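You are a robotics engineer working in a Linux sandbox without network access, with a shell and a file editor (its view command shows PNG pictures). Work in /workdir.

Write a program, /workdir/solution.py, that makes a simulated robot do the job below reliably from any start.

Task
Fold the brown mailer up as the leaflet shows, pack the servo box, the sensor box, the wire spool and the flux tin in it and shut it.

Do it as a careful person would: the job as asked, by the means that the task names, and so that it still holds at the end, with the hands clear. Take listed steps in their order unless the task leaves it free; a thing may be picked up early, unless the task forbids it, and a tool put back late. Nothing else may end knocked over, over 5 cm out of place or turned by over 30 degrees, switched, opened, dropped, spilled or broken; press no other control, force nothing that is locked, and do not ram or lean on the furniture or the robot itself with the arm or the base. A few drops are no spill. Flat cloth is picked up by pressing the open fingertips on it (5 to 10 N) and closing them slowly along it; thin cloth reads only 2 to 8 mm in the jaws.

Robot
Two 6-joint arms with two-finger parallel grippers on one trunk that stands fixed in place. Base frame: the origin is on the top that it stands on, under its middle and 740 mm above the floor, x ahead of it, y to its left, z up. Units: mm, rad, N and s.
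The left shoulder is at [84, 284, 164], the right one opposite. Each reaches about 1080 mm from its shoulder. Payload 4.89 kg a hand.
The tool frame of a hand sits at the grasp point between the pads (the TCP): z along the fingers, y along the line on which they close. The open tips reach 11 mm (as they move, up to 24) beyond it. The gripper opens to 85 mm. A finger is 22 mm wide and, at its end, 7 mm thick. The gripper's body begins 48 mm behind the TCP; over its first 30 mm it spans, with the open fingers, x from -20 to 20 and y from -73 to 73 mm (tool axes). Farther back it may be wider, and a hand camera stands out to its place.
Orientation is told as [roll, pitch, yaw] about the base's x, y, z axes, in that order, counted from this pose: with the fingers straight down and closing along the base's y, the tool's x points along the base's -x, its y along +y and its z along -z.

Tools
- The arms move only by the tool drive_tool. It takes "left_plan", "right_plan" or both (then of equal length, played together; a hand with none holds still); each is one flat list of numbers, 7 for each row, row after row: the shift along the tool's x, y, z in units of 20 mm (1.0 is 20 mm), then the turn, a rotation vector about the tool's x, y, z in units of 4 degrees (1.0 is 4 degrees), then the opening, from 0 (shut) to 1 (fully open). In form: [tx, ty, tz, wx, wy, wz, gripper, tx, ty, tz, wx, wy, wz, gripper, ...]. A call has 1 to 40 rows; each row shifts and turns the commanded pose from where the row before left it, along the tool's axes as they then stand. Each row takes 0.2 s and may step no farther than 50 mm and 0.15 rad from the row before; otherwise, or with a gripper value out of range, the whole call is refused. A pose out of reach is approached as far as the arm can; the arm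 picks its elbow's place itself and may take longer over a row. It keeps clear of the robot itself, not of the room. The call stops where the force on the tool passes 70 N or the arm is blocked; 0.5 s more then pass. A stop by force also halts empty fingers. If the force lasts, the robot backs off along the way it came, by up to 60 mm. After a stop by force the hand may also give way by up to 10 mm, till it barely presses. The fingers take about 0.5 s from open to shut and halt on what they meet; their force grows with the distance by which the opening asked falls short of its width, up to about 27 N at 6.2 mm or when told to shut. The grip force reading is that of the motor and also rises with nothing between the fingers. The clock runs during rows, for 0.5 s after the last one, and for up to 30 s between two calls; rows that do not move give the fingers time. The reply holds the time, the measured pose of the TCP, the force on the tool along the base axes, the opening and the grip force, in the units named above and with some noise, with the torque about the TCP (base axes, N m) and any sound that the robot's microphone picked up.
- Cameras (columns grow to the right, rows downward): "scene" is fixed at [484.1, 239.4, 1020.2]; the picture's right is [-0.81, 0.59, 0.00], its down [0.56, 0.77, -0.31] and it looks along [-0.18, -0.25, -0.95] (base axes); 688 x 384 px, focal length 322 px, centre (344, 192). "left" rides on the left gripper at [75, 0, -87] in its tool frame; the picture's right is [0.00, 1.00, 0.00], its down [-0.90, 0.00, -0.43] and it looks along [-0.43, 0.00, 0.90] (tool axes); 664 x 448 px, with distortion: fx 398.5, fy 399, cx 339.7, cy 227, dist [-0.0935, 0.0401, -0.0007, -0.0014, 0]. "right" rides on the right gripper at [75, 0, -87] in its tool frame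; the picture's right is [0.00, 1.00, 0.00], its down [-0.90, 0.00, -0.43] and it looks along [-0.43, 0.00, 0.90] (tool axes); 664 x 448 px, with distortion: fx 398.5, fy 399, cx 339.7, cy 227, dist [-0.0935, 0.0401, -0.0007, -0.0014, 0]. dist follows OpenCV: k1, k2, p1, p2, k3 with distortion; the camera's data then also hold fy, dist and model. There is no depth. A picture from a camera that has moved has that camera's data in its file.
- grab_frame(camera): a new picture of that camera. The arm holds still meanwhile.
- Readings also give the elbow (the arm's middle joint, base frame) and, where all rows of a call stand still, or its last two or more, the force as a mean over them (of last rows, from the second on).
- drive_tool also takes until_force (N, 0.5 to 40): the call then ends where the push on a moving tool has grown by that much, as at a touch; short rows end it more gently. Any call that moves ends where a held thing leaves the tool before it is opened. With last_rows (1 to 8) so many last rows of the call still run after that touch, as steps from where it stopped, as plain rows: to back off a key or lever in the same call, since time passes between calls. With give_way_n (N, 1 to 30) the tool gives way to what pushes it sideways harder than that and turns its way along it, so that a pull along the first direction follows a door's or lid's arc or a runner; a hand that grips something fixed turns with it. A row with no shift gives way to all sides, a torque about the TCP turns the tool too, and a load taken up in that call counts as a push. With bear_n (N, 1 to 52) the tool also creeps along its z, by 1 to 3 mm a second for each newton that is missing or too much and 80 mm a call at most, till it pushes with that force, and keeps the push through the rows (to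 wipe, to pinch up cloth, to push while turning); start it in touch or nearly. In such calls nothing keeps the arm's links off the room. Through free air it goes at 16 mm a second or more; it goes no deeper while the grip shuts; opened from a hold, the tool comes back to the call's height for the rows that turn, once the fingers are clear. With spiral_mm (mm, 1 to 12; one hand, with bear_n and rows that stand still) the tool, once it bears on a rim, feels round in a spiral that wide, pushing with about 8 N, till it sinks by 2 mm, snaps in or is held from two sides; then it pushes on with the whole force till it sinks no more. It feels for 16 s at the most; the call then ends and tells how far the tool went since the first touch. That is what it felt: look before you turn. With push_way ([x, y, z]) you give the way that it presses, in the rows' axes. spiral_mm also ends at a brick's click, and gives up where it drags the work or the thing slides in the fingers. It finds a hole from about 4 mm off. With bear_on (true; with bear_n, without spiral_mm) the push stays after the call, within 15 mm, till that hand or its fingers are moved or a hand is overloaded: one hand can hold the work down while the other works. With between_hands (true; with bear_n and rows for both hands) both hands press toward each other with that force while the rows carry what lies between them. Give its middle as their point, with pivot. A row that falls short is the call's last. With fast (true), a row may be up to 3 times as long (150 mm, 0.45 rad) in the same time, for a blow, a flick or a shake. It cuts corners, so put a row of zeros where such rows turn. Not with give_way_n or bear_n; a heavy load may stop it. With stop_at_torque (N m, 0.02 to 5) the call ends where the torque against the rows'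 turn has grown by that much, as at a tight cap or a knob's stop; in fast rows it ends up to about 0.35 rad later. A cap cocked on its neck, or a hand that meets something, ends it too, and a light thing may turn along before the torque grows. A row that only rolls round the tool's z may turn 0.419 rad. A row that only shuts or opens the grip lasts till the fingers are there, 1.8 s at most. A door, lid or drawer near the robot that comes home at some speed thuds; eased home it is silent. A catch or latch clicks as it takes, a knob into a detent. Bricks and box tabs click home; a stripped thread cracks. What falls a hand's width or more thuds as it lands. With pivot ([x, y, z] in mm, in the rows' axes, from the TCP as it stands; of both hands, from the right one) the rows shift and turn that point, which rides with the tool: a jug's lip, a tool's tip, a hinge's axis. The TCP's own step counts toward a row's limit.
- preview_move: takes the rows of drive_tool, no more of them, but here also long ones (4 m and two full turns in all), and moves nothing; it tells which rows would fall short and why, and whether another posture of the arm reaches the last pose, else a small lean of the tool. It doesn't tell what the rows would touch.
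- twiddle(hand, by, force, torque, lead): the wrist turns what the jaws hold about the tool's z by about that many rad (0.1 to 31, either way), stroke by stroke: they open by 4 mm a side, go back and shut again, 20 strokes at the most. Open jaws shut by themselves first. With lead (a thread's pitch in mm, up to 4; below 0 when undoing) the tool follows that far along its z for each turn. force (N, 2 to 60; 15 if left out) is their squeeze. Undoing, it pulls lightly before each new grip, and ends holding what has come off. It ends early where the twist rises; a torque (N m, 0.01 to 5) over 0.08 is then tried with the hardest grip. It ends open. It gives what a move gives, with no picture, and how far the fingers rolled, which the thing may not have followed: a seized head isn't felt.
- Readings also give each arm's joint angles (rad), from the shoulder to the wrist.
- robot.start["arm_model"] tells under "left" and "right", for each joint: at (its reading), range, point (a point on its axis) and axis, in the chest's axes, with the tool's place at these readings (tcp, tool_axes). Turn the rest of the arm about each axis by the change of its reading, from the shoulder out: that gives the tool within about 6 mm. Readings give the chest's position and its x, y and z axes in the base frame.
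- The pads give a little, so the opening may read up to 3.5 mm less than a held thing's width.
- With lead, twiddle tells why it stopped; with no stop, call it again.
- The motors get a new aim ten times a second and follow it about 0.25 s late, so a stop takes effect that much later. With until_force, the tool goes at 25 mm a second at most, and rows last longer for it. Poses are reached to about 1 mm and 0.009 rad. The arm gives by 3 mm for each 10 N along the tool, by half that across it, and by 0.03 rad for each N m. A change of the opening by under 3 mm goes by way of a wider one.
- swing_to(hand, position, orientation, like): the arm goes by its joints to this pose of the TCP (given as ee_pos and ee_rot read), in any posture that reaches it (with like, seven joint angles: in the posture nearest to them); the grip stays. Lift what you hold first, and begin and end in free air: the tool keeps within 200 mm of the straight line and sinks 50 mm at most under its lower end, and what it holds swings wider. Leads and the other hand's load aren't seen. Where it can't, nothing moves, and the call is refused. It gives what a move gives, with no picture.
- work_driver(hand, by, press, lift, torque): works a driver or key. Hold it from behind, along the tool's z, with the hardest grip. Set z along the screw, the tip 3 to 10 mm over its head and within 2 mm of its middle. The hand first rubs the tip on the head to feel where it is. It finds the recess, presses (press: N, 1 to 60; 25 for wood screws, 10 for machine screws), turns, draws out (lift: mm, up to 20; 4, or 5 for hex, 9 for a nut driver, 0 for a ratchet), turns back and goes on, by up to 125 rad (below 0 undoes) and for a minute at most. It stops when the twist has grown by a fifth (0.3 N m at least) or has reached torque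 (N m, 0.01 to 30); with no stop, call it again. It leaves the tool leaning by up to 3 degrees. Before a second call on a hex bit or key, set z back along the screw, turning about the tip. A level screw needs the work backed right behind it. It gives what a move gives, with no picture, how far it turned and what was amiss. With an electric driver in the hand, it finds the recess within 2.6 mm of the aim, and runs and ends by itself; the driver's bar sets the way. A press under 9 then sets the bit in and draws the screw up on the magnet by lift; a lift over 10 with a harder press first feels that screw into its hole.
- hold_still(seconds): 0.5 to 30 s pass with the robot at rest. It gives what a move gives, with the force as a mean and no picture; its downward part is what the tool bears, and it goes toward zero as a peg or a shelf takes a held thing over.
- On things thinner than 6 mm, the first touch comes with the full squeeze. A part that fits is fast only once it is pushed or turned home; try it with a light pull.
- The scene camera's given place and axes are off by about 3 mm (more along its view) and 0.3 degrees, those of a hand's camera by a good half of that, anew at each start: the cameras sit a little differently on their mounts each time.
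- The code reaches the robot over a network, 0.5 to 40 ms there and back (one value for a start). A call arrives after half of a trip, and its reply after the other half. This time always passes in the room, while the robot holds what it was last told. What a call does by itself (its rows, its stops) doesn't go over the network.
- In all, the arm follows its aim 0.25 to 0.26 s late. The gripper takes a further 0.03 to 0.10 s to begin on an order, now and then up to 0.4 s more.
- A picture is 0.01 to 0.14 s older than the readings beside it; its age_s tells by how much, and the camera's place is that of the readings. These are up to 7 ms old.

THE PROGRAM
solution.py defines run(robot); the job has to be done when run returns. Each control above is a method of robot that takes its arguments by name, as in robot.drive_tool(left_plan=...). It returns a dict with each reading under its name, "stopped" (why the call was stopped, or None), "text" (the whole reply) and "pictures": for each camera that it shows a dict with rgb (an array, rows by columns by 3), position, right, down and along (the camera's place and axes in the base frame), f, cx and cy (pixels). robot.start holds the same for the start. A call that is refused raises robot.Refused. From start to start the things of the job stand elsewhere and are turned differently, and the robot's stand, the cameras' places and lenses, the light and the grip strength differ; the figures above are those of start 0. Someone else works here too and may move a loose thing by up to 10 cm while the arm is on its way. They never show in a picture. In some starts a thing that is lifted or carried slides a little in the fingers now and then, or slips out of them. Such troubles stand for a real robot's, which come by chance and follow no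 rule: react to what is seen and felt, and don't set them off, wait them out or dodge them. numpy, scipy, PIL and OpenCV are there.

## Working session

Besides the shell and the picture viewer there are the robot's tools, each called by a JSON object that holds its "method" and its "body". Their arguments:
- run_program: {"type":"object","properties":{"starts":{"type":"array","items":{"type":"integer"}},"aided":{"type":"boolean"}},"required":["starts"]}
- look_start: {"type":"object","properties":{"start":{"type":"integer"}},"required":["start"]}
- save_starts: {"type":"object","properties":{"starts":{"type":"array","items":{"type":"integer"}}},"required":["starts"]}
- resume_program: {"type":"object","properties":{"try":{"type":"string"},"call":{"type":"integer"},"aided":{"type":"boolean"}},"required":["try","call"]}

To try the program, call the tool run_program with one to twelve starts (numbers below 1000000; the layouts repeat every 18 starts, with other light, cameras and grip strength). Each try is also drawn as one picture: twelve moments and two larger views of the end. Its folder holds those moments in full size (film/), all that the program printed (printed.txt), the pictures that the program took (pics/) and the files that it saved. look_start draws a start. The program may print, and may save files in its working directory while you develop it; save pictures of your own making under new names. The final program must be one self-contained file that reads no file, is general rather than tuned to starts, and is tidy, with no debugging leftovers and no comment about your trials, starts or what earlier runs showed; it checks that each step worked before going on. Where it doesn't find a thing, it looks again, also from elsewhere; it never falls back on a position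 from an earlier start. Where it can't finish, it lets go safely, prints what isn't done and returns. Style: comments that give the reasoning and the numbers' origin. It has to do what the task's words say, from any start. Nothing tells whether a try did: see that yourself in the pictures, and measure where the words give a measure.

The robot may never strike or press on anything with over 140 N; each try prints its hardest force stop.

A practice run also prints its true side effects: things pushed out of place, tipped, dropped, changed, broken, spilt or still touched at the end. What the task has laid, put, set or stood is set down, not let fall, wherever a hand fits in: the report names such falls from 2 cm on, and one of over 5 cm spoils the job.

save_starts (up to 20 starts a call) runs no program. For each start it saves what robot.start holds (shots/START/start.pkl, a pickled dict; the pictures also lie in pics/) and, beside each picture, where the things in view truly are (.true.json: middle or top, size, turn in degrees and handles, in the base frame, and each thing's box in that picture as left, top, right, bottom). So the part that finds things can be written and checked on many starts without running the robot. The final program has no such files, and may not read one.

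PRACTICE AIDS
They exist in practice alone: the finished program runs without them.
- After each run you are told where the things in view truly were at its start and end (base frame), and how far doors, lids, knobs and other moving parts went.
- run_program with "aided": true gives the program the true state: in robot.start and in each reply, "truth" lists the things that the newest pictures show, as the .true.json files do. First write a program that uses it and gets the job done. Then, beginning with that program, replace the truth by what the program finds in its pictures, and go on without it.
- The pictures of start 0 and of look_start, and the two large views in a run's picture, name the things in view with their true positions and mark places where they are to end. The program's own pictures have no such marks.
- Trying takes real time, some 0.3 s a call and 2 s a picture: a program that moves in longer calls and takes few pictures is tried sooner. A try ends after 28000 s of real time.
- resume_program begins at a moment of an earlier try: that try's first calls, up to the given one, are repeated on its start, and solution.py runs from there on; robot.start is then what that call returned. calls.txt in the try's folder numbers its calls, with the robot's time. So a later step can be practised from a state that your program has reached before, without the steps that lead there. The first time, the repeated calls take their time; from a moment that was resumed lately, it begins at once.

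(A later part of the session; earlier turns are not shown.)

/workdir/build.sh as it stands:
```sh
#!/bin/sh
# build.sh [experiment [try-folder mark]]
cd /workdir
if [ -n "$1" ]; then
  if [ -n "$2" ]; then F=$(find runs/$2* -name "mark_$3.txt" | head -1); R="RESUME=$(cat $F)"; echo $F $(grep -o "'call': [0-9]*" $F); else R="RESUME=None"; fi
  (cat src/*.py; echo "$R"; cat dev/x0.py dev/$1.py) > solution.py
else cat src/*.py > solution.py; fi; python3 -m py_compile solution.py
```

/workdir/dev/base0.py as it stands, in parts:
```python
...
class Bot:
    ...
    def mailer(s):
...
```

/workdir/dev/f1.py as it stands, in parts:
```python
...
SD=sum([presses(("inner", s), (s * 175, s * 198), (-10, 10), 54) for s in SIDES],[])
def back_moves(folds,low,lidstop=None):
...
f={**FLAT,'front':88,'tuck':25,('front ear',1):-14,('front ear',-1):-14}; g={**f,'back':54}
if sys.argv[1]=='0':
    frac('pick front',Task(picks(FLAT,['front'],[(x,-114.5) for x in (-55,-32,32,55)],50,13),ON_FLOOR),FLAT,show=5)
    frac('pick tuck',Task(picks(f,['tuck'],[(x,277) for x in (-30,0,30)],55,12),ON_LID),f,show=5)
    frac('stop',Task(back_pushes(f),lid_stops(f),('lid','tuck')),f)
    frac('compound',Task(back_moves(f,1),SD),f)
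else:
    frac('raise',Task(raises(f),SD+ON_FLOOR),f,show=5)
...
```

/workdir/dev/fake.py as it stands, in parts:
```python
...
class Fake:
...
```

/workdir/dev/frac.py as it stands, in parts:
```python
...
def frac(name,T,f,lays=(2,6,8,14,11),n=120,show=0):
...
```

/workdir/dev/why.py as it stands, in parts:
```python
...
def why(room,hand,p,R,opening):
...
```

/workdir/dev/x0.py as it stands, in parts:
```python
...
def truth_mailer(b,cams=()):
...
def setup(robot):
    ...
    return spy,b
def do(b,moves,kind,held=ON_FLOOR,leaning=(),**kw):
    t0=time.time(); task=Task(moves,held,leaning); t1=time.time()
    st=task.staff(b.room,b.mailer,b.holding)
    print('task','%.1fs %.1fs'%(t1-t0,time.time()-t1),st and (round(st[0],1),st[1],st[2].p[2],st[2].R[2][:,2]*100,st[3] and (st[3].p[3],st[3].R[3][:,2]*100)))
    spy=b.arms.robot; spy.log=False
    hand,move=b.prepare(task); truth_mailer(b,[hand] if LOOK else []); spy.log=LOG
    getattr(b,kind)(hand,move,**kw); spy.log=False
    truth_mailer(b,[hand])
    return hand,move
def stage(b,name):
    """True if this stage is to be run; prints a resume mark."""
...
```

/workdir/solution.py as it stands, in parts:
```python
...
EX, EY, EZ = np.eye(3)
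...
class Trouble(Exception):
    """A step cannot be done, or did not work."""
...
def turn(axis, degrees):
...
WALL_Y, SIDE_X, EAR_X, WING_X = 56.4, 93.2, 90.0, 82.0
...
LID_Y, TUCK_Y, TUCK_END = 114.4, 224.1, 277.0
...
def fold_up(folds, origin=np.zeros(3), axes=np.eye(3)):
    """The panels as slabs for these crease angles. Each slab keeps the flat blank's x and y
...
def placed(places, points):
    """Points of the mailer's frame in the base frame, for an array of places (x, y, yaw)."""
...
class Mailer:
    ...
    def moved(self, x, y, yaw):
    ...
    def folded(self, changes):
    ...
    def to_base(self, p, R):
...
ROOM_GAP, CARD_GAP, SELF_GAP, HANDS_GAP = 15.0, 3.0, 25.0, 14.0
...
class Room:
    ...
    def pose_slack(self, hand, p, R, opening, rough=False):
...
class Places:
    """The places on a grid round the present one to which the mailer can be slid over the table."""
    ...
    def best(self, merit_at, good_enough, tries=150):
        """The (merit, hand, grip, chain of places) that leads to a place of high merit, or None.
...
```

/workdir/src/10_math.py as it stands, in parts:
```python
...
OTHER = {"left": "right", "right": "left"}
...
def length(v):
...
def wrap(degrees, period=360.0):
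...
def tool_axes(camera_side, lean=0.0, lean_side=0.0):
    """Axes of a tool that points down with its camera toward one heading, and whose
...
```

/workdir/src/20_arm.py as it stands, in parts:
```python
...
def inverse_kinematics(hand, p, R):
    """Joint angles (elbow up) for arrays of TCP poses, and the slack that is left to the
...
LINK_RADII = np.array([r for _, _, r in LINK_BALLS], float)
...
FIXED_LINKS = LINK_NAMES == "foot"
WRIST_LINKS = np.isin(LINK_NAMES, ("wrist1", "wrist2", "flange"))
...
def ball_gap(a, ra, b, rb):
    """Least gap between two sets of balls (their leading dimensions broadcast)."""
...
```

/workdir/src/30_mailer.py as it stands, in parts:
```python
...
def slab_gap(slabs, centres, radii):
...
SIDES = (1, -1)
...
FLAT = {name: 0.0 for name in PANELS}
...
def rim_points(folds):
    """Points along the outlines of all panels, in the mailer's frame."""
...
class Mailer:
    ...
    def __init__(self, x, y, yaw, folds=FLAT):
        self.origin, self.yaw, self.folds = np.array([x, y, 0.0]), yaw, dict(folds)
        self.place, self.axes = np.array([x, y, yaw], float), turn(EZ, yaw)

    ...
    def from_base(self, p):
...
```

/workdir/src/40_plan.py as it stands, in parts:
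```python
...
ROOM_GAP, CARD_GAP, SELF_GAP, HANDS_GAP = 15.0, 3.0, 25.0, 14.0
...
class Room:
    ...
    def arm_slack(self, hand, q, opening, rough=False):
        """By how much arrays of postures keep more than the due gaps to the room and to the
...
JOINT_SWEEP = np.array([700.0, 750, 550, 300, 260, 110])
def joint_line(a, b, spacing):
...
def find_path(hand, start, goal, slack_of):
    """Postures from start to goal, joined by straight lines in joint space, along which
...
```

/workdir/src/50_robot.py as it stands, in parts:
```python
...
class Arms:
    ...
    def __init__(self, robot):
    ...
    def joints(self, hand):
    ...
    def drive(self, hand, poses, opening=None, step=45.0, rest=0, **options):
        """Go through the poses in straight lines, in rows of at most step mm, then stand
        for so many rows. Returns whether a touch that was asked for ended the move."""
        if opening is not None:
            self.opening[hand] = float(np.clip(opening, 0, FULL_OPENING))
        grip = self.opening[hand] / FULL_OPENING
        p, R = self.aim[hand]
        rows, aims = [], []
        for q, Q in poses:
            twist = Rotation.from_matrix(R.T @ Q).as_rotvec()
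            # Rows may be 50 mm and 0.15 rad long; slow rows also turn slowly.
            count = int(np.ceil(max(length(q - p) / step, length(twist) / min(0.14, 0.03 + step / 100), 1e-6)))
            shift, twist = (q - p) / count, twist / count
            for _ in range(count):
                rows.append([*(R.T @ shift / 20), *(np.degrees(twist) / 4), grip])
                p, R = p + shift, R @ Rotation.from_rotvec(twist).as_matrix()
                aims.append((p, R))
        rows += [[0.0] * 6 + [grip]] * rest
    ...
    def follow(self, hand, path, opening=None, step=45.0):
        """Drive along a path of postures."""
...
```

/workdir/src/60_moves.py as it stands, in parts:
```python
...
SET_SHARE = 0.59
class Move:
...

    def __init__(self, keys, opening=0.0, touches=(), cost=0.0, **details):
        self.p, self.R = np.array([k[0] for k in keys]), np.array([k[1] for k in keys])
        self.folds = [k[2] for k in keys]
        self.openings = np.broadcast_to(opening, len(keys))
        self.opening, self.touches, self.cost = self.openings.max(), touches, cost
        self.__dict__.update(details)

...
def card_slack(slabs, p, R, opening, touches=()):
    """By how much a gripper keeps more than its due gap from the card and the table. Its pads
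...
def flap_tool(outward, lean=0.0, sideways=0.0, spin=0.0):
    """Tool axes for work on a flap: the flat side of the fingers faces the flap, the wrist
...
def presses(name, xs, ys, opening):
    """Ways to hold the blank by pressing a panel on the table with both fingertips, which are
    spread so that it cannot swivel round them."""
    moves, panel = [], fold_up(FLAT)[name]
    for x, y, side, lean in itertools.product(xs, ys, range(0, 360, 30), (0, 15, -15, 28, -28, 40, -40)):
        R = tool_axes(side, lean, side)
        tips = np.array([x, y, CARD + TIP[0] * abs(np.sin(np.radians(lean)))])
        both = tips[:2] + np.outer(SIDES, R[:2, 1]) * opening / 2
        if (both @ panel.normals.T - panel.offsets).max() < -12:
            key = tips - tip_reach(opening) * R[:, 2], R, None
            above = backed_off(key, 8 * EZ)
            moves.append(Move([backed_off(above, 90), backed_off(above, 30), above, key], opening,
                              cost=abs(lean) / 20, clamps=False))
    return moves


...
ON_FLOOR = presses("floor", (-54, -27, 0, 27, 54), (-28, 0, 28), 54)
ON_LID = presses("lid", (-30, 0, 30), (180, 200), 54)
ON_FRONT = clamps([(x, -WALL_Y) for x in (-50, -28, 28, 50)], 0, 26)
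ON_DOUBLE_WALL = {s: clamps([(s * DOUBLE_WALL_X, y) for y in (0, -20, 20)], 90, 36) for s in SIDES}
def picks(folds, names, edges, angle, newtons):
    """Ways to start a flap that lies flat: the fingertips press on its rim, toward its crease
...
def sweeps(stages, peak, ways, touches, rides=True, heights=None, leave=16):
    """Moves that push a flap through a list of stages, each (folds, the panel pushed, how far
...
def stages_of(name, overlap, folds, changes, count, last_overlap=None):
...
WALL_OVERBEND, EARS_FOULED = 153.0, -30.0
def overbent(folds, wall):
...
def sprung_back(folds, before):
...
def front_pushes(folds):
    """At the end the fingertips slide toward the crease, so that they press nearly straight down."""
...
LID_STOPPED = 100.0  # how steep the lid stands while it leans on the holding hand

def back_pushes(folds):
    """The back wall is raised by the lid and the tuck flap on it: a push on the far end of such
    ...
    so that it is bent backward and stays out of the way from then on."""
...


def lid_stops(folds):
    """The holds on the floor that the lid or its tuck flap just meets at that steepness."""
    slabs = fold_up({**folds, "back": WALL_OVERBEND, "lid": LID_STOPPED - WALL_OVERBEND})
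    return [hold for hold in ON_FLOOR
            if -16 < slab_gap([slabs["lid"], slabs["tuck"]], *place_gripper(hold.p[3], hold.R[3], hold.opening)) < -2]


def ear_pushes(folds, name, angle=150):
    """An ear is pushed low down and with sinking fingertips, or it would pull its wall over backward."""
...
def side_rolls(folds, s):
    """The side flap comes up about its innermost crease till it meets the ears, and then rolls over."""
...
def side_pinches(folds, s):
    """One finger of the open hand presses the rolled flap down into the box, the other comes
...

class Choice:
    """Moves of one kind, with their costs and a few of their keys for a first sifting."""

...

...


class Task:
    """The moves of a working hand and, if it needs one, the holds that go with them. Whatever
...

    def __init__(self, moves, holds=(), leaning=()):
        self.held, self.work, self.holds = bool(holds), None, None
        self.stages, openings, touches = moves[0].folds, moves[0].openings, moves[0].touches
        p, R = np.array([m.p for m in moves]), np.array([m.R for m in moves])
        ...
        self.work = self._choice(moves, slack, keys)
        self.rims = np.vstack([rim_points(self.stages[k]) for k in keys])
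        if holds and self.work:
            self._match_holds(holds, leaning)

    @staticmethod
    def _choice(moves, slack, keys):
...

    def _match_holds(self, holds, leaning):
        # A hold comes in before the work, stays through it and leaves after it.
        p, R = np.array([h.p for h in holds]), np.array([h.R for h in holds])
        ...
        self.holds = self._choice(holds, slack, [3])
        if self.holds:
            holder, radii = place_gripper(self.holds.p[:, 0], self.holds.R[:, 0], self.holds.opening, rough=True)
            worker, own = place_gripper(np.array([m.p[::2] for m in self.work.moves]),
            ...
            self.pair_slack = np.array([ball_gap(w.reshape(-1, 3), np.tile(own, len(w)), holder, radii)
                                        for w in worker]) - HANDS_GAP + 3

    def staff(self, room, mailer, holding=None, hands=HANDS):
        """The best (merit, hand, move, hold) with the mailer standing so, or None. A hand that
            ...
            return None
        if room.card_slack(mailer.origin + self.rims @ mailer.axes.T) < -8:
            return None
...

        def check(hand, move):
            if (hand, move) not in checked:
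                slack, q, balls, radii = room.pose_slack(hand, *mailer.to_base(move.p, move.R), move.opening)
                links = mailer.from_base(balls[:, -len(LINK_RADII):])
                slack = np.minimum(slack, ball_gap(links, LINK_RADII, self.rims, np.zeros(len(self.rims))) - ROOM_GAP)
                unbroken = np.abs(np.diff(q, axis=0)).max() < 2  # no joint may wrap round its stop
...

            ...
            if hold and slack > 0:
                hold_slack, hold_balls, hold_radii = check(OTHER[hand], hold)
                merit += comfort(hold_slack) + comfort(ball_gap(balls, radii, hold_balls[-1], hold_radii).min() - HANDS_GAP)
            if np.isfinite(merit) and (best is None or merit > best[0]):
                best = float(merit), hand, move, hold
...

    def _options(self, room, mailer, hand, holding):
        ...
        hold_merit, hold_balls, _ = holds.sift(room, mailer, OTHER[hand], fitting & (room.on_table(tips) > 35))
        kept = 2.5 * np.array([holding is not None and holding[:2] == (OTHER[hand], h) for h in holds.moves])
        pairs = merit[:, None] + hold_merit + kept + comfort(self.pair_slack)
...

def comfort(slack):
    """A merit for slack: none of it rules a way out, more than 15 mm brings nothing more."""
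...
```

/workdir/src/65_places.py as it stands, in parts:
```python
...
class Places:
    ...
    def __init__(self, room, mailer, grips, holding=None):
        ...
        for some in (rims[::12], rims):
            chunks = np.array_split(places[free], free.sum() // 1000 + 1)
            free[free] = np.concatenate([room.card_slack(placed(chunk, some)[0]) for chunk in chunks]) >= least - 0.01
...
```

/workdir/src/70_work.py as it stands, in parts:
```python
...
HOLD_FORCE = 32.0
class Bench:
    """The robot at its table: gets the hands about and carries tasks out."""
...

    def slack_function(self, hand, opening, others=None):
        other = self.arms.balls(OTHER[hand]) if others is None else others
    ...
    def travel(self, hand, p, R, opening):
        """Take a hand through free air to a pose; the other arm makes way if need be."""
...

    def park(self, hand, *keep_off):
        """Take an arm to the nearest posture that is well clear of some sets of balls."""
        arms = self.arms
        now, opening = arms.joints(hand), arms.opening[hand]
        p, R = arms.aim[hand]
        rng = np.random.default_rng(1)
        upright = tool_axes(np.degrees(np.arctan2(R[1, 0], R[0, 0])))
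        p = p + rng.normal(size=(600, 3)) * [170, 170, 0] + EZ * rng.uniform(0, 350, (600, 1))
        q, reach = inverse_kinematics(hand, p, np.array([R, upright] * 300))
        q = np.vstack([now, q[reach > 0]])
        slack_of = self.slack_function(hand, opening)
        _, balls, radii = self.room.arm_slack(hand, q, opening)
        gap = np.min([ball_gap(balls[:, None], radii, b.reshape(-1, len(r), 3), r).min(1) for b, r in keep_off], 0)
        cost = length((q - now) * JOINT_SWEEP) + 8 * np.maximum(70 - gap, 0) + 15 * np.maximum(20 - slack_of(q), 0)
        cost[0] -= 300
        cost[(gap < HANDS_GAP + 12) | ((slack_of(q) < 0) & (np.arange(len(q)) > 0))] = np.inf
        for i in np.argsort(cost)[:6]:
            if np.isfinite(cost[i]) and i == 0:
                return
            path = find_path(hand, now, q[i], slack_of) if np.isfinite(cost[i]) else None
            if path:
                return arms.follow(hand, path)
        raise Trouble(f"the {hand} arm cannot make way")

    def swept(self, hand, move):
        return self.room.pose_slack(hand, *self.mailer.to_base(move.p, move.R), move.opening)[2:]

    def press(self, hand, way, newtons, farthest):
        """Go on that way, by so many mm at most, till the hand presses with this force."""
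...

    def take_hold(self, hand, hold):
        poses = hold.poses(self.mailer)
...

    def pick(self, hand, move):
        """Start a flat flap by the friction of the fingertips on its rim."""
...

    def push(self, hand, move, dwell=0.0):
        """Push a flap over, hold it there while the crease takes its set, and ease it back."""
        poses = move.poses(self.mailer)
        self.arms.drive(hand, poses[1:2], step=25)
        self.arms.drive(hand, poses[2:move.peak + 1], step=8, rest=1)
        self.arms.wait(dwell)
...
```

```bash
cd /workdir; cat > dev/sub.py <<'E'
def sub(f,a,b):
    f='/workdir/'+f; s=open(f).read(); assert s.count(a)==1,(f,a,s.count(a)); open(f,'w').write(s.replace(a,b))
def between(f,a,b,new):
    f='/workdir/'+f; s=open(f).read(); assert s.count(a)==1,(f,a,s.count(a)); i=s.index(a); j=s.index(b,i+1) if b else len(s); open(f,'w').write(s[:i]+new+s[j:])
E
cd dev; python3 - <<'E'
from sub import *
sub('src/60_moves.py','''        self.rims = np.vstack([rim_points(self.stages[k]) for k in keys])
''','''        self.rims = np.array([rim_points(folds) for folds in self.stages])
        self.swept = np.vstack(self.rims[keys])
''')
sub('src/60_moves.py','mailer.origin + self.rims @ mailer.axes.T','mailer.origin + self.swept @ mailer.axes.T')
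sub('src/60_moves.py','''        def check(hand, move):''','''        def check(hand, move, rims):''')
sub('src/60_moves.py','''ball_gap(links, LINK_RADII, self.rims, np.zeros(len(self.rims))) - ROOM_GAP)''','''ball_gap(links, LINK_RADII, rims, np.zeros(rims.shape[-2])))''')
sub('src/60_moves.py','check(hand, move)\n','check(hand, move, self.rims)\n')
sub('src/60_moves.py','check(OTHER[hand], hold)','check(OTHER[hand], hold, self.swept)')
sub('dev/why.py','T.rims','T.swept')
E
cd ..; ./build.sh x3; cd dev; python3 - <<'E'
s=open('f1.py').read(); s=s[:s.index("if sys.argv")]+'''if sys.argv[1]=='0':
    frac('stop',Task(back_pushes(f),lid_stops(f),('lid','tuck')),f)
    frac('compound',Task(back_moves(f,1),SD),f)
else:
    frac('over',Task(back_moves(g,0),SD),g,show=5)
'''
open('f1.py','w').write(s)
E
export OMP_NUM_THREADS=1 OPENBLAS_NUM_THREADS=1; python3 f1.py 0 > /tmp/a.txt & python3 f1.py 1; wait; cat /tmp/a.txt
```

```text
2 free 0.105 [(273, -192, -131), (216, -79, -121), (341, -61, -172), (312, -9, -155), (335, -78, -50)]
6 free 0.107 [(216, -79, -121), (209, 1, -52), (203, -81, -133), (214, -296, -46), (285, -584, -94)]
8 free 0.109 [(-209, 130, 70), (-242, 68, 104), (-201, -27, 136), (-139, 162, 68), (-139, 65, 79)]
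14 free 0.107 [(-242, 68, 104), (-209, 130, 70), (-201, -27, 136), (-139, 162, 68), (-139, 65, 79)]
11 free 0.073 [(183, 120, -74), (175, 72, -49), (231, 4, -125), (206, 133, -64), (124, -96, -116)]
over                 12 42 L2 37/38 best  -0.8 | L6 23/23 best  -0.8 | L8 31/31 best  -0.8 | L14 32/32 best  -0.8 | L11 34/35 best  -0.8 23s
stop                 9 5 L2 24/34 best  -5.2 | L6 16/23 best  -5.2 | L8 10/19 best  -5.2 | L14 10/19 best  -5.2 | L11  5/ 7 best  -5.2 14s
compound             6 42 L2 34/37 best  -0.8 | L6 20/22 best  -0.8 | L8  7/ 8 best  -1.4 | L14  8/ 9 best  -1.4 | L11  1/ 1 best  -2.2 11s
```

```bash
cd /workdir/dev; cat > f2.py <<'E'
from frac import *
lid=float(sys.argv[1]); kw=dict(lays=(2,8,11),n=80)
f={**FLAT,'front':88,'tuck':25,'back':88,'lid':lid,**{(e,s):-14 for e in ('front ear','back ear') for s in SIDES}}; s=1
for e in ('back ear','front ear'):
    frac((lid,e),Task(ear_pushes(f,(e,s)),ON_FRONT),f,**kw); f={**f,(e,s):88}
frac((lid,'roll'),Task(side_rolls(f,s),ON_FRONT),f,**kw)
f={**f,('inner',s):55,('top',s):20,('outer',s):53}
frac((lid,'pinch'),Task(side_pinches(f,s),ON_FRONT),f,**kw)
E
export OMP_NUM_THREADS=1 OPENBLAS_NUM_THREADS=1; (python3 f2.py 0; python3 f2.py 8) > /tmp/a.txt & python3 f2.py -30; python3 f2.py -12; wait; cat /tmp/a.txt
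```

```text
(-30.0, 'back ear')  9 40 L2 24/27 best  -3.2 | L8 25/27 best  -3.2 | L11 21/23 best  -4.0 9s
(-30.0, 'front ear') 14 34 L2 29/33 best  -3.9 | L8 25/30 best  -3.9 | L11 19/26 best  -3.9 11s
(-30.0, 'roll')      32 16 L2 26/28 best  -0.2 | L8 15/17 best  -0.2 | L11 14/19 best  -0.2 10s
(-30.0, 'pinch')     13 19 L2 34/34 best  -1.8 | L8 31/32 best  -1.8 | L11 32/38 best  -1.8 10s
(-12.0, 'back ear')  1 40 L2 20/20 best  -4.3 | L8 11/17 best  -4.3 | L11 21/24 best  -4.3 7s
(-12.0, 'front ear') 11 34 L2 26/29 best  -3.9 | L8 22/25 best  -3.9 | L11 19/25 best  -3.9 10s
(-12.0, 'roll')      24 16 L2 20/21 best  -1.6 | L8 14/14 best  -1.6 | L11 12/15 best  -1.6 8s
(-12.0, 'pinch')     9 19 L2 28/29 best  -1.8 | L8 22/23 best  -2.4 | L11 37/41 best  -1.8 9s
(0.0, 'back ear')    None None L2  0/ 0 best -99.0 | L8  0/ 0 best -99.0 | L11  0/ 0 best -99.0 5s
(0.0, 'front ear')   11 34 L2 24/26 best  -3.9 | L8 23/27 best  -3.9 | L11 21/26 best  -3.9 10s
(0.0, 'roll')        16 16 L2 14/16 best  -2.6 | L8 13/14 best  -2.6 | L11 10/15 best  -2.6 7s
(0.0, 'pinch')       5 19 L2 20/21 best  -2.8 | L8 17/19 best  -2.8 | L11 31/36 best  -2.8 8s
(8.0, 'back ear')    None None L2  0/ 0 best -99.0 | L8  0/ 0 best -99.0 | L11  0/ 0 best -99.0 5s
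(8.0, 'front ear')   9 34 L2 23/26 best  -4.5 | L8 24/28 best  -4.5 | L11 16/25 best  -4.5 10s
(8.0, 'roll')        6 16 L2  7/ 7 best  -3.8 | L8 10/11 best  -3.8 | L11  8/ 9 best  -3.8 6s
(8.0, 'pinch')       3 19 L2 15/20 best  -3.6 | L8 17/20 best  -3.6 | L11 26/33 best  -3.6 7s
```

```bash
cd /workdir/dev; python3 - <<'E'
from sub import *
M='src/60_moves.py'
between(M,'def back_pushes(folds):','def lid_stops(','''def _lid_raised(folds, count):
    """A push on the far end of a chain of panels bends the crease with the longest lever, and the
    others only give a little."""
    loaded = {**folds, "back": folds["back"] + 12, "lid": folds["lid"] + 9, "tuck": folds["tuck"] + 4}
    return [(folds, "tuck", 15), (loaded, "tuck", 15)] + stages_of("tuck", 15, loaded, {**loaded, "back": 92}, count)


def _lid_ways(leans, spins):
    return [((x, TUCK_END), flap_tool(90, lean, sideways, spin), flap_tool(90, last_lean, sideways, spin),
             abs(sideways) / 20 + abs(x) / 40)
            for x, (lean, last_lean), sideways, spin in itertools.product((0, -35, 35), leans, (0, 20, -20), spins)]


def back_raises(folds):
    """The back wall is raised by the lid and the tuck flap on it."""
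    there = _lid_raised(folds, 8)
    back = stages_of("tuck", 15, there[-1][0], {**folds, "back": SET_SHARE * 92}, 4)
    return sweeps(there + back, len(there) - 1, _lid_ways(((0, 0), (12, 12), (25, 25)), (0, 180)), ["tuck", "lid"])


def back_overbends(folds):
    """The fingertips stand the lid up, slide down it and overbend the wall itself. The holding hand
    stops the lid meanwhile, so that it is bent backward and stays out of the way from then on."""
    there = _lid_raised(folds, 3)
    up, slid = there[-1][0], {**folds, "back": LID_STOPPED, "lid": 0}
    over = {**slid, "back": 130, "lid": LID_STOPPED - 130}
    peak = {**overbent(folds, "back"), "lid": LID_STOPPED - WALL_OVERBEND}
    rest = sprung_back(peak, folds)
    eased = {**rest, "back": 120}
    there += ([({**up, "back": 94}, "lid", 58), ({**slid, "back": 97, "lid": 5}, "lid", 110), (slid, "back", 174)]
              + stages_of("back", 174, slid, over, 3) + stages_of("back", 174, over, peak, 3, 184))
    back = (stages_of("back", 184, peak, eased, 3, 174) + [(eased, "lid", 130)] + stages_of("lid", 70, eased, rest, 3))
    return sweeps(there + back, len(there) - 1, _lid_ways(((12, 25), (25, 25), (25, 35), (35, 35)), (0, 30, -30)),
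                  ["tuck", "lid", "back"], leave=50)


''')
sub(M,'''    return [hold for hold in ON_FLOOR
''','''    return [hold for hold in presses("floor", (-40, 0, 40), (-21, -14, -7, 0, 7, 14), 54)
''')
sub(M,'''class Choice:''','''def tilted(p, R, s):
    """A pose that rides along as the mailer is tipped by 8 degrees to lift one side flap off the table."""
    edge, tip = np.array([-s * SIDE_X, 0, 0]), turn(-s * EY, 8)
    return edge + (p - edge) @ tip.T, tip @ R


def usable(holds, stages, leaning=()):
    """The card slack of holds that come in before some stages, stay through them and leave after them."""
    p, R = np.array([h.p for h in holds]), np.array([h.R for h in holds])
    openings, slack = np.array([h.opening for h in holds]), np.full(len(holds), 1e3)
    for folds, key in [(f, 3) for f in stages[::2]] + [(f, k) for f in (stages[-1], stages[0]) for k in (2, 1, 0)]:
        slabs = {name: slab for name, slab in fold_up(folds).items() if key < 3 or name not in leaning}
        for width in np.unique(openings):
            alive = (slack > 0) & (openings == width)
            slack[alive] = np.minimum(slack[alive], card_slack(slabs, p[alive, key], R[alive, key], width))
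    return slack


class Choice:''')
sub(M,'''    def __init__(self, moves, holds=(), leaning=()):
        self.held, self.work, self.holds = bool(holds), None, None
''','''    def __init__(self, moves, holds=(), leaning=(), tilt=0):
        self.held, self.tilt, self.work, self.holds = bool(holds), tilt, None, None
''')
between(M,'''        if holds and self.work:
''','''    @staticmethod''','''        self.ideal = -self.work.costs.min() if self.work else -np.inf
        if holds and self.work:
            self._match_holds(holds, leaning)

''')
between(M,'''        # A hold comes in before the work''','''        if self.holds:
''','''        self.holds = self._choice(holds, usable(holds, self.stages, leaning), [3])
''')
sub(M,'''                                        for w in worker]) - HANDS_GAP + 3
''','''                                        for w in worker]) - HANDS_GAP + 3
            self.ideal = (comfort(self.pair_slack) - self.work.costs[:, None] - self.holds.costs).max()
''')
sub(M,'''                slack, q, balls, radii = room.pose_slack(hand, *mailer.to_base(move.p, move.R), move.opening)
''','''                p, R = move.p, move.R
                if self.tilt and move.clamps:
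                    p, R = (np.concatenate([a, b, a[-1:]]) for a, b in zip((p, R), tilted(p[-1:], R[-1:], self.tilt)))
                slack, q, balls, radii = room.pose_slack(hand, *mailer.to_base(p, R), move.opening)
''')
sub(M,'''    def __init__(self, keys, opening=0.0, touches=(), cost=0.0, **details):''','''    def __init__(self, keys, opening=0.0, touches=(), cost=0.0, clamps=False, **details):''')
sub(M,'''        self.opening, self.touches, self.cost = self.openings.max(), touches, cost''','''        self.opening, self.touches, self.cost, self.clamps = self.openings.max(), touches, cost, clamps''')
sub(M,'''cost=abs(lean) / 20, clamps=False))''','''cost=abs(lean) / 20))''')
sub(M,'''holding is not None and holding[:2] == (OTHER[hand], h)''','''holding == (OTHER[hand], h)''')
sub(M,'''ON_LID = presses''','''ON_SIDE_FLAPS = [hold for s in SIDES for hold in presses(("inner", s), (s * 185,), (-10, 10), 54)]
ON_LID = presses''')
W='src/70_work.py'
between(W,'    def take_hold(','    def pick(','''    def take_hold(self, hand, hold, newtons=HOLD_FORCE):
        if self.holding == (hand, hold):
            return
        self.let_go()
        poses = hold.poses(self.mailer)
        self.park(OTHER[hand], self.swept(hand, hold))
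        self.travel(hand, *poses[0], hold.opening)
        self.arms.drive(hand, poses[1:3], step=25, rest=1)
        self.arms.drive(hand, poses[3:], step=5, rest=2)
        self.holding = hand, hold
        if hold.clamps:
            self.arms.drive(hand, [], 0, rest=4)
        else:
            self.press(hand, -EZ, newtons, 22)

    def let_go(self):
        if self.holding:
            (hand, hold), self.holding = self.holding, None
            poses = hold.poses(self.mailer)
            poses = [(p + (self.arms.aim[hand][0] - poses[3][0]) * [1, 1, 0], R) for p, R in poses]
            if hold.clamps:
                self.arms.drive(hand, [], hold.opening, rest=3)
            try:
                self.arms.drive(hand, poses[2:3], step=4)
            except Trouble:  # lifting both tips off the card can be taken for a dropped thing
                self.arms.drive(hand, poses[2:3], step=4)
            self.arms.drive(hand, poses[1::-1], step=30)

    def slide(self, hand, grip, chain):
        """Slide the mailer over the table through a chain of places."""
        p, axes = placed(chain, grip.p[3:])
        p, R, rims = p[:, 0], axes @ grip.R[3], placed(chain, rim_points(self.mailer.folds))[0]
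        self.take_hold(hand, grip)
        self.park(OTHER[hand], self.room.pose_slack(hand, p, R, grip.opening)[2:], (rims, np.full(rims.shape[1], 10.0)))
        self.arms.drive(hand, zip(p + EZ, R), step=18)
        self.arms.drive(hand, [(p[-1], R[-1])], rest=1)
        self.mailer = self.mailer.moved(*chain[-1])

    def make_room(self, task):
        """Slide the mailer to a better place if the hands are cramped at this one."""
        here = task.staff(self.room, self.mailer, self.holding)
        if here and here[0] > task.ideal - 5:
            return
        folds = self.mailer.folds
        grips = [hold for hold in ON_FRONT if hold.cost < 0.7 and abs(hold.p[3, 0]) < 40]
        grips += [self.holding[1]] if self.holding and self.holding[1].clamps else []
        grips = [grip for grip, slack in zip(grips, usable(grips, [folds])) if slack > 0]
        found = Places(self.room, self.mailer, grips, self.holding).best(
            lambda place: (task.staff(self.room, self.mailer.moved(*place)) or [-np.inf])[0], task.ideal - 3)
        if found and (not here or found[0] > here[0] + 1):
            self.slide(*found[1:])

    def prepare(self, task):
        """Bring the hands into place for a task. Returns the working hand and its move."""
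        staffing = task.staff(self.room, self.mailer, self.holding)
        if staffing is None:
            raise Trouble("the hands cannot get at the mailer")
        _, hand, move, hold = staffing
        if hold:
            self.take_hold(OTHER[hand], hold)
        else:
            self.let_go()
            self.park(OTHER[hand], self.swept(hand, move))
        self.travel(hand, *move.poses(self.mailer)[0], move.openings[0])
        return hand, move

''')
sub(W,'''    def push(self, hand, move, dwell=0.0):
        """Push a flap over, hold it there while the crease takes its set, and ease it back."""
        poses = move.poses(self.mailer)
        self.arms.drive(hand, poses[1:2], step=25)
''','''    def push(self, hand, move, dwell=0.0, tilt=0):
        """Push a flap over, hold it there while the crease takes its set, and ease it back. A side flap
        that lies flat is first laid on the fingertips by tilting the mailer."""
        poses = move.poses(self.mailer)
        self.arms.drive(hand, poses[1:2], step=25)
        if tilt:
            holder, hold = self.holding
            level = self.arms.aim[holder]
            self.arms.drive(holder, [self.mailer.to_base(*tilted(hold.p[3], hold.R[3], tilt))], step=3)
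            self.arms.drive(hand, poses[2:3], step=8)
            self.arms.drive(holder, [level], step=3)
''')
sub('src/50_robot.py','''        for q, Q in poses:
''','''        for q, Q in poses:
''')
sub('dev/x0.py','''def do(b,moves,kind,held=ON_FLOOR,leaning=(),**kw):
    t0=time.time(); task=Task(moves,held,leaning); t1=time.time()
''','''def do(b,moves,kind,held=ON_FLOOR,leaning=(),**kw):
    t0=time.time(); task=Task(moves,held,leaning,kw.get('tilt',0)); t1=time.time(); was=b.mailer.place
    if b.mailer.folds['front']>70: b.make_room(task)
    if (was!=b.mailer.place).any(): print('slid',was,b.mailer.place); truth_mailer(b,['scene'] if LOOK else [])
''')
E
cat > x2.py <<'E'
def run(robot):
    global LOG,SPLIT
    spy,b=setup(robot); F=lambda:b.mailer.folds
    if stage(b,'front'):
        LOG=False
        do(b,picks(F(),['front'],[(x,-114.5) for x in (-55,-32,32,55)],50,13),'pick')
        LOG=True
        do(b,front_pushes(F()),'push',dwell=10)
    if stage(b,'back'):
        LOG=False
        do(b,picks(F(),['tuck'],[(x,277) for x in (-30,0,30)],55,12),'pick',ON_LID)
        do(b,back_raises(F()),'push',ON_FLOOR+ON_SIDE_FLAPS,dwell=2)
    LOG=True; SPLIT=6
    if stage(b,'over'):
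        do(b,back_overbends(F()),'push',lid_stops(F()),('lid','tuck'),dwell=10)
        truth_mailer(b,['scene'])
    for s in SIDES:
      if stage(b,'ears%d'%s):
        for e in ('back ear','front ear'):
            do(b,ear_pushes(F(),(e,s)),'push',ON_FRONT,dwell=10)
        truth_mailer(b,['scene'])
    for s in SIDES:
        H=ON_FRONT+([] if s>0 else ON_DOUBLE_WALL[1])
        if stage(b,'roll%d'%s):
            do(b,side_rolls(F(),s),'push',H,dwell=10,tilt=s)
        if stage(b,'pinch%d'%s):
            do(b,side_pinches(F(),s),'pinch',H)
            truth_mailer(b,['scene'])
    stage(b,'end')
E
cat > dry.py <<'E'
# kinematic dry run: folds jump to the move's last stage
import sys; sys.path[:0]=['/workdir','/workdir/dev']
import solution as S, fake, os
os.chdir('/tmp')
S.Bench.press=lambda *a,**k:None
fake.Fake.hold_still=lambda s,seconds:s.l
tm=S.truth_mailer; S.truth_mailer=lambda b,cams=():None if b.mailer else tm(b)
do=S.do
def dry(b,moves,kind,*a,**k):
    S.LOG=False; h,m=do(b,moves,kind,*a,**k); f=dict(m.folds[-1])
    if kind=='pick': f={n:(v*.45 if n in m.touches else v) for n,v in f.items()}
    b.mailer=b.mailer.folded(f); print('  t=%.0f'%b.arms.reply['time'],kind,m.touches)
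S.do=dry
S.run(fake.Fake(S,int(sys.argv[1])))
E
cd ..; ./build.sh x2; export OMP_NUM_THREADS=1 OPENBLAS_NUM_THREADS=1; time python3 dev/dry.py 2
```

```text
truth [323.0, -148.0, 2.0] 96.0 
== STAGE front 1
task 0.2s 0.3s (0.0, 'left', array([  55. , -105.9,   68.8]), array([   0.,    0., -100.]), (array([27., 28., 23.]), array([   0.,    0., -100.])))
  t=24 pick ['front']
task 0.3s 0.1s (0.0, 'left', array([  50. , -124.6,   31.9]), array([ -0. ,  25.9, -96.6]), (array([-54.,  28.,  23.]), array([   0.,    0., -100.])))
  t=46 push ['front']
== STAGE back 24
task 0.1s 0.1s (-2.0, 'right', array([  4.9, 266.7,  68.2]), array([-20.8,   0. , -97.8]), (array([-30. , 174.8,  25.2]), array([  0. ,  25.9, -96.6])))
  t=78 pick ['tuck']
slid [ 323. -148.   96.] [ 298. -198.  286.]
task 0.4s 31.9s (-0.2, 'left', array([ -0. , 286.5,  25.6]), array([ -0. , -42.3, -90.6]), (array([185.,  10.,  23.]), array([   0.,    0., -100.])))Traceback (most recent call last):
  File "/workdir/dev/dry.py", line 14, in <module>
    S.run(fake.Fake(S,int(sys.argv[1])))
    ~~~~~^^^^^^^^^^^^^^^^^^^^^^^^^^^^^^^
  File "/workdir/solution.py", line 1278, in run
    do(b,back_raises(F()),'push',ON_FLOOR+ON_SIDE_FLAPS,dwell=2)
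    ~~^^^^^^^^^^^^^^^^^^^^^^^^^^^^^^^^^^^^^^^^^^^^^^^^^^^^^^^^^^
  File "/workdir/dev/dry.py", line 10, in dry
    S.LOG=False; h,m=do(b,moves,kind,*a,**k); f=dict(m.folds[-1])
                     ~~^^^^^^^^^^^^^^^^^^^^^
  File "/workdir/solution.py", line 1253, in do
    hand,move=b.prepare(task); truth_mailer(b,[hand] if LOOK else []); spy.log=LOG
              ~~~~~~~~~^^^^^^
  File "/workdir/solution.py", line 1135, in prepare
    self.take_hold(OTHER[hand], hold)
    ~~~~~~~~~~~~~~^^^^^^^^^^^^^^^^^^^
  File "/workdir/solution.py", line 1082, in take_hold
    self.travel(hand, *poses[0], hold.opening)
    ~~~~~~~~~~~^^^^^^^^^^^^^^^^^^^^^^^^^^^^^^^
  File "/workdir/solution.py", line 1031, in travel
    raise Trouble(f"the {hand} arm has no free way")
solution.Trouble: the right arm has no free way

real	0m58.293s
user	0m29.703s
sys	0m28.429s
```

```bash
cd /workdir/dev; python3 - <<'E'
from sub import *
W='src/70_work.py'
between(W,'    def slack_function(','    def park(','''    def slack_function(self, hand, opening, alone=False):
        other = self.arms.balls(OTHER[hand])
        other = [part[-len(LINK_RADII):][FIXED_LINKS] for part in other] if alone else other
        card = list(self.mailer.slabs().values()) if self.mailer else []

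        def slack_of(q):
            slack, balls, radii = self.room.arm_slack(hand, q, opening)
            near = np.r_[np.ones(len(radii) - len(LINK_RADII), bool), WRIST_LINKS]
            return np.minimum.reduce([slack, ball_gap(balls, radii, *other) - HANDS_GAP - 6,
                                      slab_gap(card, balls[..., near, :], radii[near]) - 12])
        return slack_of

    def path_to(self, hand, p, R, opening, alone=False):
        goal, reach = inverse_kinematics(hand, p, R)
        slack_of = self.slack_function(hand, max(opening, self.arms.opening[hand]), alone)
        if reach < 0 or slack_of(goal) < -12:
            return None
        return find_path(hand, self.arms.joints(hand), goal, slack_of)

    def travel(self, hand, p, R, opening):
        """Take a hand through free air to a pose; the other arm makes way if need be."""
        path = self.path_to(hand, p, R, opening)
        if path is None and not self.holding:
            wanted = self.path_to(hand, p, R, opening, alone=True)
            if wanted:
                line = np.vstack([joint_line(a, b, 90) for a, b in zip(wanted, wanted[1:])])
                self.park(OTHER[hand], self.room.arm_slack(hand, line, opening, rough=True)[1:])
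                path = self.path_to(hand, p, R, opening)
        if path is None:
            raise Trouble(f"the {hand} arm has no free way")
        self.arms.follow(hand, path, opening)

''')
sub('src/65_places.py','free.sum() // 1000 + 1','free.sum() * len(some) // 20000 + 1')
E
cd ..; ./build.sh x2; export OMP_NUM_THREADS=1 OPENBLAS_NUM_THREADS=1; time python3 -m cProfile -o /tmp/prof dev/dry.py 2 2>&1 | tail -50 | cut -c1-220; python3 -c "
import pstats; pstats.Stats('/tmp/prof').sort_stats('cumtime').print_stats(22)" | cut -c1-150 | tail -28
```

```text
    ~~~~~~^^^^^^^^^^^^^^^^^^^^^^^^^^^^^^^^^^^^^^^^^^^^^^^^^^
    return _pyprofile._Utils(Profile).runctx(statement, globals, locals,
           ~~~~~~~~~~~~~~~~~~~~~~~~~~~~~~~~~^^^^^^^^^^^^^^^^^^^^^^^^^^^^
                                             filename, sort)
                                             ^^^^^^^^^^^^^^^
    prof.runctx(statement, globals, locals)
    ~~~~~~~~~~~^^^^^^^^^^^^^^^^^^^^^^^^^^^^
    exec(cmd, globals, locals)
    ~~~~^^^^^^^^^^^^^^^^^^^^^^
  File "dev/dry.py", line 14, in <module>
    S.run(fake.Fake(S,int(sys.argv[1])))
    ~~~~~^^^^^^^^^^^^^^^^^^^^^^^^^^^^^^^
  File "/workdir/solution.py", line 1289, in run
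    do(b,ear_pushes(F(),(e,s)),'push',ON_FRONT,dwell=10)
    ~~^^^^^^^^^^^^^^^^^^^^^^^^^^^^^^^^^^^^^^^^^^^^^^^^^^
  File "dev/dry.py", line 10, in dry
    S.LOG=False; h,m=do(b,moves,kind,*a,**k); f=dict(m.folds[-1])
                     ~~^^^^^^^^^^^^^^^^^^^^^
  File "/workdir/solution.py", line 1256, in do
    hand,move=b.prepare(task); truth_mailer(b,[hand] if LOOK else []); spy.log=LOG
              ~~~~~~~~~^^^^^^
  File "/workdir/solution.py", line 1138, in prepare
    self.take_hold(OTHER[hand], hold)
    ~~~~~~~~~~~~~~^^^^^^^^^^^^^^^^^^^
  File "/workdir/solution.py", line 1084, in take_hold
    self.park(OTHER[hand], self.swept(hand, hold))
    ~~~~~~~~~^^^^^^^^^^^^^^^^^^^^^^^^^^^^^^^^^^^^^
  File "/workdir/solution.py", line 1059, in park
    raise Trouble(f"the {hand} arm cannot make way")
solution.Trouble: the right arm cannot make way
truth [323.0, -148.0, 2.0] 96.0 
== STAGE front 1
task 0.4s 1.7s (0.0, 'left', array([  55. , -105.9,   68.8]), array([   0.,    0., -100.]), (array([27., 28., 23.]), array([   0.,    0., -100.])))
  t=24 pick ['front']
task 0.4s 0.1s (0.0, 'left', array([  50. , -124.6,   31.9]), array([ -0. ,  25.9, -96.6]), (array([-54.,  28.,  23.]), array([   0.,    0., -100.])))
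  t=46 push ['front']
== STAGE back 24
task 0.1s 0.2s (-2.0, 'right', array([  4.9, 266.7,  68.2]), array([-20.8,   0. , -97.8]), (array([-30. , 174.8,  25.2]), array([  0. ,  25.9, -96.6])))
  t=78 pick ['tuck']
slid [ 323. -148.   96.] [ 298. -198.  286.]
task 0.5s 58.1s (-0.2, 'left', array([ -0. , 286.5,  25.6]), array([ -0. , -42.3, -90.6]), (array([185.,  10.,  23.]), array([   0.,    0., -100.])))
  t=133 push ['tuck', 'lid']
== STAGE over 59
task 0.4s 0.1s (-9.6, 'right', array([ 33.4, 186.4, 187.3]), array([ -0. , -57.4, -81.9]), (array([-40. ,  -9.4,  25.8]), array([  0. ,  46.9, -88.3])))
  t=174 push ['tuck', 'lid', 'back']
== STAGE ears1 73
task 0.2s 0.1s (-5.3, 'right', array([142.6,  81.3,  44.4]), array([-64.3,   0. , -76.6]), (array([-50. , -56.4,  51.8]), array([   0.,    0., -100.])))
   Ordered by: cumulative time
   List reduced from 2532 to 22 due to restriction <22>

   ncalls  tottime  percall  cumtime  percall filename:lineno(function)
    431/1    0.007    0.000  133.228  133.228 {built-in method builtins.exec}
        1    0.000    0.000  133.227  133.227 dev/dry.py:1(<module>)
        1    0.002    0.002  131.728  131.728 /workdir/solution.py:1270(run)
        6    0.001    0.000  130.191   21.698 dev/dry.py:9(dry)
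        6    0.002    0.000  130.189   21.698 /workdir/solution.py:1249(do)
     5296  104.827    0.020  105.977    0.020 /workdir/solution.py:182(ball_gap)
        9    0.030    0.003  103.621   11.513 /workdir/solution.py:1037(park)
        6    0.000    0.000   67.731   11.288 /workdir/solution.py:1131(prepare)
        7    0.001    0.000   67.491    9.642 /workdir/solution.py:1079(take_hold)
        4    0.001    0.000   58.179   14.545 /workdir/solution.py:1117(make_room)
        1    0.001    0.001   52.436   52.436 /workdir/solution.py:1107(slide)
       11    0.001    0.000   31.247    2.841 /workdir/solution.py:1024(travel)
     1454    0.155    0.000   21.432    0.015 /workdir/solution.py:1010(slack_of)
       22    0.210    0.010   21.039    0.956 /workdir/solution.py:384(find_path)
     1384    0.063    0.000   18.432    0.013 /workdir/solution.py:391(clear)
     6705    0.437    0.000   17.305    0.003 /workdir/solution.py:218(slab_gap)
    35950    8.394    0.000   16.381    0.000 /workdir/solution.py:207(distance)
       13    0.000    0.000   15.800    1.215 /workdir/solution.py:1017(path_to)
     1655    0.522    0.000   11.013    0.007 /workdir/solution.py:351(arm_slack)
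   136204    9.352    0.000    9.352    0.000 {method 'reduce' of 'numpy.ufunc' objects}
    46105    0.076    0.000    8.069    0.000 {method 'max' of 'numpy.ndarray' objects}


real	2m13.979s
user	0m37.276s
sys	1m36.317s
```

```bash
cd /workdir/dev; python3 - <<'E'
from sub import *
W='src/70_work.py'
between(W,'    def park(','    def swept(','''    def park(self, hand, *keep_off):
        """Take an arm to the nearest posture that is well clear of some sets of balls."""
        arms = self.arms
        now, opening = arms.joints(hand), arms.opening[hand]
        balls = np.vstack([np.column_stack([b.reshape(-1, 3), np.resize(r, b.size // 3)]) for b, r in keep_off])
        balls = balls[np.unique(np.round(balls / 20), axis=0, return_index=True)[1]]

        def gap_at(q):
            return ball_gap(*self.room.arm_slack(hand, q, opening, rough=True)[1:], balls[:, :3], balls[:, 3])

        if gap_at(now) > 45:
            return
        p, R = arms.aim[hand]
        rng = np.random.default_rng(1)
        upright = tool_axes(np.degrees(np.arctan2(R[1, 0], R[0, 0])))
        p = p + rng.normal(size=(300, 3)) * [200, 200, 0] + EZ * rng.uniform(0, 350, (300, 1))
        q, reach = inverse_kinematics(hand, p, np.array([R, upright] * 150))
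        slack_of = self.slack_function(hand, opening)
        q = q[(reach > 0.05) & (slack_of(q) > 3)]
        gap = np.array([gap_at(posture) for posture in q])
        cost = length((q - now) * JOINT_SWEEP) + 8 * np.maximum(80 - gap, 0) + 15 * np.maximum(20 - slack_of(q), 0)
        for i in [i for i in np.argsort(cost) if gap[i] > HANDS_GAP + 15][:6]:
            path = find_path(hand, now, q[i], slack_of)
            if path:
                return arms.follow(hand, path)
        raise Trouble(f"the {hand} arm cannot make way")

''')
sub('dev/dry.py','S.run(fake.Fake(S,int(sys.argv[1])))','''import why
pk=S.Bench.park
def park(b,h,*k):
    try: return pk(b,h,*k)
    except S.Trouble:
        p,R=b.arms.aim[h]; print('park fail',h,b.mailer.from_base(p),b.slack_function(h,0)(b.arms.joints(h)),why.why(b.room,h,S.np.array([p,p]),S.np.array([R,R]),0),b.arms.joints(h)); raise
S.Bench.park=park
S.run(fake.Fake(S,int(sys.argv[1])))''')
E
cd ..; ./build.sh x2; export OMP_NUM_THREADS=1 OPENBLAS_NUM_THREADS=1; time python3 dev/dry.py 2 2>&1 | grep -v "^  *[~^]\|File" | tail -50 | cut -c1-220
```

```text
truth [323.0, -148.0, 2.0] 96.0 
== STAGE front 1
task 0.2s 0.6s (0.0, 'left', array([  55. , -105.9,   68.8]), array([   0.,    0., -100.]), (array([27., 28., 23.]), array([   0.,    0., -100.])))
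  t=24 pick ['front']
task 0.4s 0.1s (0.0, 'left', array([  50. , -124.6,   31.9]), array([ -0. ,  25.9, -96.6]), (array([-54.,  28.,  23.]), array([   0.,    0., -100.])))
  t=46 push ['front']
== STAGE back 24
task 0.1s 0.1s (-2.0, 'right', array([  4.9, 266.7,  68.2]), array([-20.8,   0. , -97.8]), (array([-30. , 174.8,  25.2]), array([  0. ,  25.9, -96.6])))
  t=76 pick ['tuck']
slid [ 323. -148.   96.] [ 298. -198.  286.]
task 0.4s 7.7s (-0.2, 'left', array([ -0. , 286.5,  25.6]), array([ -0. , -42.3, -90.6]), (array([185.,  10.,  23.]), array([   0.,    0., -100.])))
  t=132 push ['tuck', 'lid']
== STAGE over 59
task 0.3s 0.1s (-9.6, 'right', array([ 33.4, 186.4, 187.3]), array([ -0. , -57.4, -81.9]), (array([-40. ,  -9.4,  25.8]), array([  0. ,  46.9, -88.3])))
  t=172 push ['tuck', 'lid', 'back']
== STAGE ears1 73
task 0.2s 0.1s (-5.3, 'right', array([142.6,  81.3,  44.4]), array([-64.3,   0. , -76.6]), (array([-50. , -56.4,  51.8]), array([   0.,    0., -100.])))
park fail right [ 33.4 211.5 182.4] -51.379941886064316  [0.2 0.4 1.4 1.2 1.6 2.6]
Traceback (most recent call last):
solution.Trouble: the right arm cannot make way
real	0m39.582s
user	0m36.655s
sys	0m2.873s
```

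```bash
cd /workdir/dev; python3 - <<'E'
from sub import *
sub('src/60_moves.py','''                merit += comfort(hold_slack) + comfort(ball_gap(balls, radii, hold_balls[-1], hold_radii).min() - HANDS_GAP)
''','''                gaps = np.r_[ball_gap(balls, radii, hold_balls[-1], hold_radii), ball_gap(balls[-1], radii, hold_balls, hold_radii)]
                merit += comfort(hold_slack) + comfort(gaps.min() - HANDS_GAP)
''')
sub('dev/dry.py',"b.arms.joints(h)); raise","b.arms.joints(h),'other',S.ball_gap(*b.arms.balls(h),*b.arms.balls(S.OTHER[h])),'card',S.slab_gap(b.mailer.slabs().values(),*b.arms.balls(h)),b.mailer.folds); raise")
E
cd ..; ./build.sh x2; export OMP_NUM_THREADS=1 OPENBLAS_NUM_THREADS=1; time python3 dev/dry.py 2 2>&1 | grep -v "^  *[~^]\|File" | tail -n +10 | cut -c1-420
```

```text
slid [ 323. -148.   96.] [ 298. -198.  286.]
task 0.5s 6.1s (-0.2, 'left', array([ -0. , 286.5,  25.6]), array([ -0. , -42.3, -90.6]), (array([185.,  10.,  23.]), array([   0.,    0., -100.])))
  t=132 push ['tuck', 'lid']
== STAGE over 59
slid [ 298. -198.  286.] [223. -98. 636.]
task 0.3s 8.8s (-6.4, 'left', array([ 35. , 183. , 191.5]), array([ -0. , -42.3, -90.6]), (array([-40. ,  -9.4,  25.8]), array([  0. ,  46.9, -88.3])))
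  t=183 push ['tuck', 'lid', 'back']
== STAGE ears1 83
slid [223. -98. 636.] [ 223. -173.  656.]
task 0.2s 10.0s (-5.7, 'right', array([142.6,  81.3,  44.4]), array([-64.3,   0. , -76.6]), (array([-56.2, -56.4,  51. ]), array([ 25.9,   0. , -96.6])))
  t=231 push [('back ear', 1)]
slid [ 223. -173.  656.] [273. -98. 676.]
task 0.2s 7.8s (-2.9, 'right', array([142.6, -81.3,  44.4]), array([-64.3,   0. , -76.6]), (array([-56.2, -56.4,  51. ]), array([ 25.9,   0. , -96.6])))
  t=247 push [('front ear', 1)]
== STAGE ears-1 117
slid [273. -98. 676.] [273.   2. 926.]
task 0.2s 12.0s (-3.4, 'left', array([-132.8,   74.8,   45.8]), array([ 57.4,   0. , -81.9]), (array([ 56.2, -56.4,  51. ]), array([-25.9,   0. , -96.6])))
  t=294 push [('back ear', -1)]
slid [273.   2. 926.] [ 223.  -23. 1216.]
task 0.2s 12.7s (-4.8, 'right', array([-142.6,  -81.3,   44.4]), array([ 64.3,  -0. , -76.6]), (array([ 28. , -56.4,  51.8]), array([   0.,    0., -100.])))
  t=326 push [('front ear', -1)]
== STAGE roll1 159
slid [ 223.  -23. 1216.] [ 273. -123. 1516.]
task 0.2s 15.3s (-0.2, 'left', array([221.7,   0. ,  43.1]), array([-50. ,   0. , -86.6]), (array([-50. , -56.4,  51.8]), array([   0.,    0., -100.])))
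  t=374 push [('inner', 1), ('top', 1)]
== STAGE pinch1 188
task 0.2s 0.1s (-1.8, 'left', array([135.1,   0. , 102.7]), array([   0.,    0., -100.]), (array([-50. , -56.4,  51.8]), array([   0.,    0., -100.])))
  t=398 pinch [('outer', 1), ('top', 1), ('inner', 1), ('front ear', 1), ('back ear', 1)]
== STAGE roll-1 206
slid [ 273. -123. 1516.] [ 273.  -48. 1606.]
task 0.3s 20.9s (0.0, 'left', array([-221.7,    0. ,   43.1]), array([ 50. ,  -0. , -86.6]), (array([89.8, 20. , 51.8]), array([   0.,    0., -100.])))
  t=458 push [('inner', -1), ('top', -1)]
== STAGE pinch-1 236
task 0.2s 0.1s (-2.0, 'right', array([-135.1,    0. ,  102.7]), array([   0.,    0., -100.]), (array([ 89.8, -20. ,  51.8]), array([   0.,    0., -100.])))
  t=485 pinch [('outer', -1), ('top', -1), ('inner', -1), ('front ear', -1), ('back ear', -1)]
== STAGE end 255
real	2m0.668s
user	1m33.549s
sys	0m27.007s
```

```bash
cd /workdir/dev; python3 - <<'E'
from sub import *
sub('src/30_mailer.py','''        self.origin, self.yaw, self.folds = np.array([x, y, 0.0]), yaw, dict(folds)
        self.place, self.axes = np.array([x, y, yaw], float)''','''        self.origin, self.yaw, self.folds = np.array([x, y, 0.0]), wrap(yaw), dict(folds)
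        self.place, self.axes = np.array([x, y, self.yaw])''')
sub('src/70_work.py','task.ideal - 5:','task.ideal - 7:')
E
cd ..; ./build.sh x2
```

```text
(no output)
```

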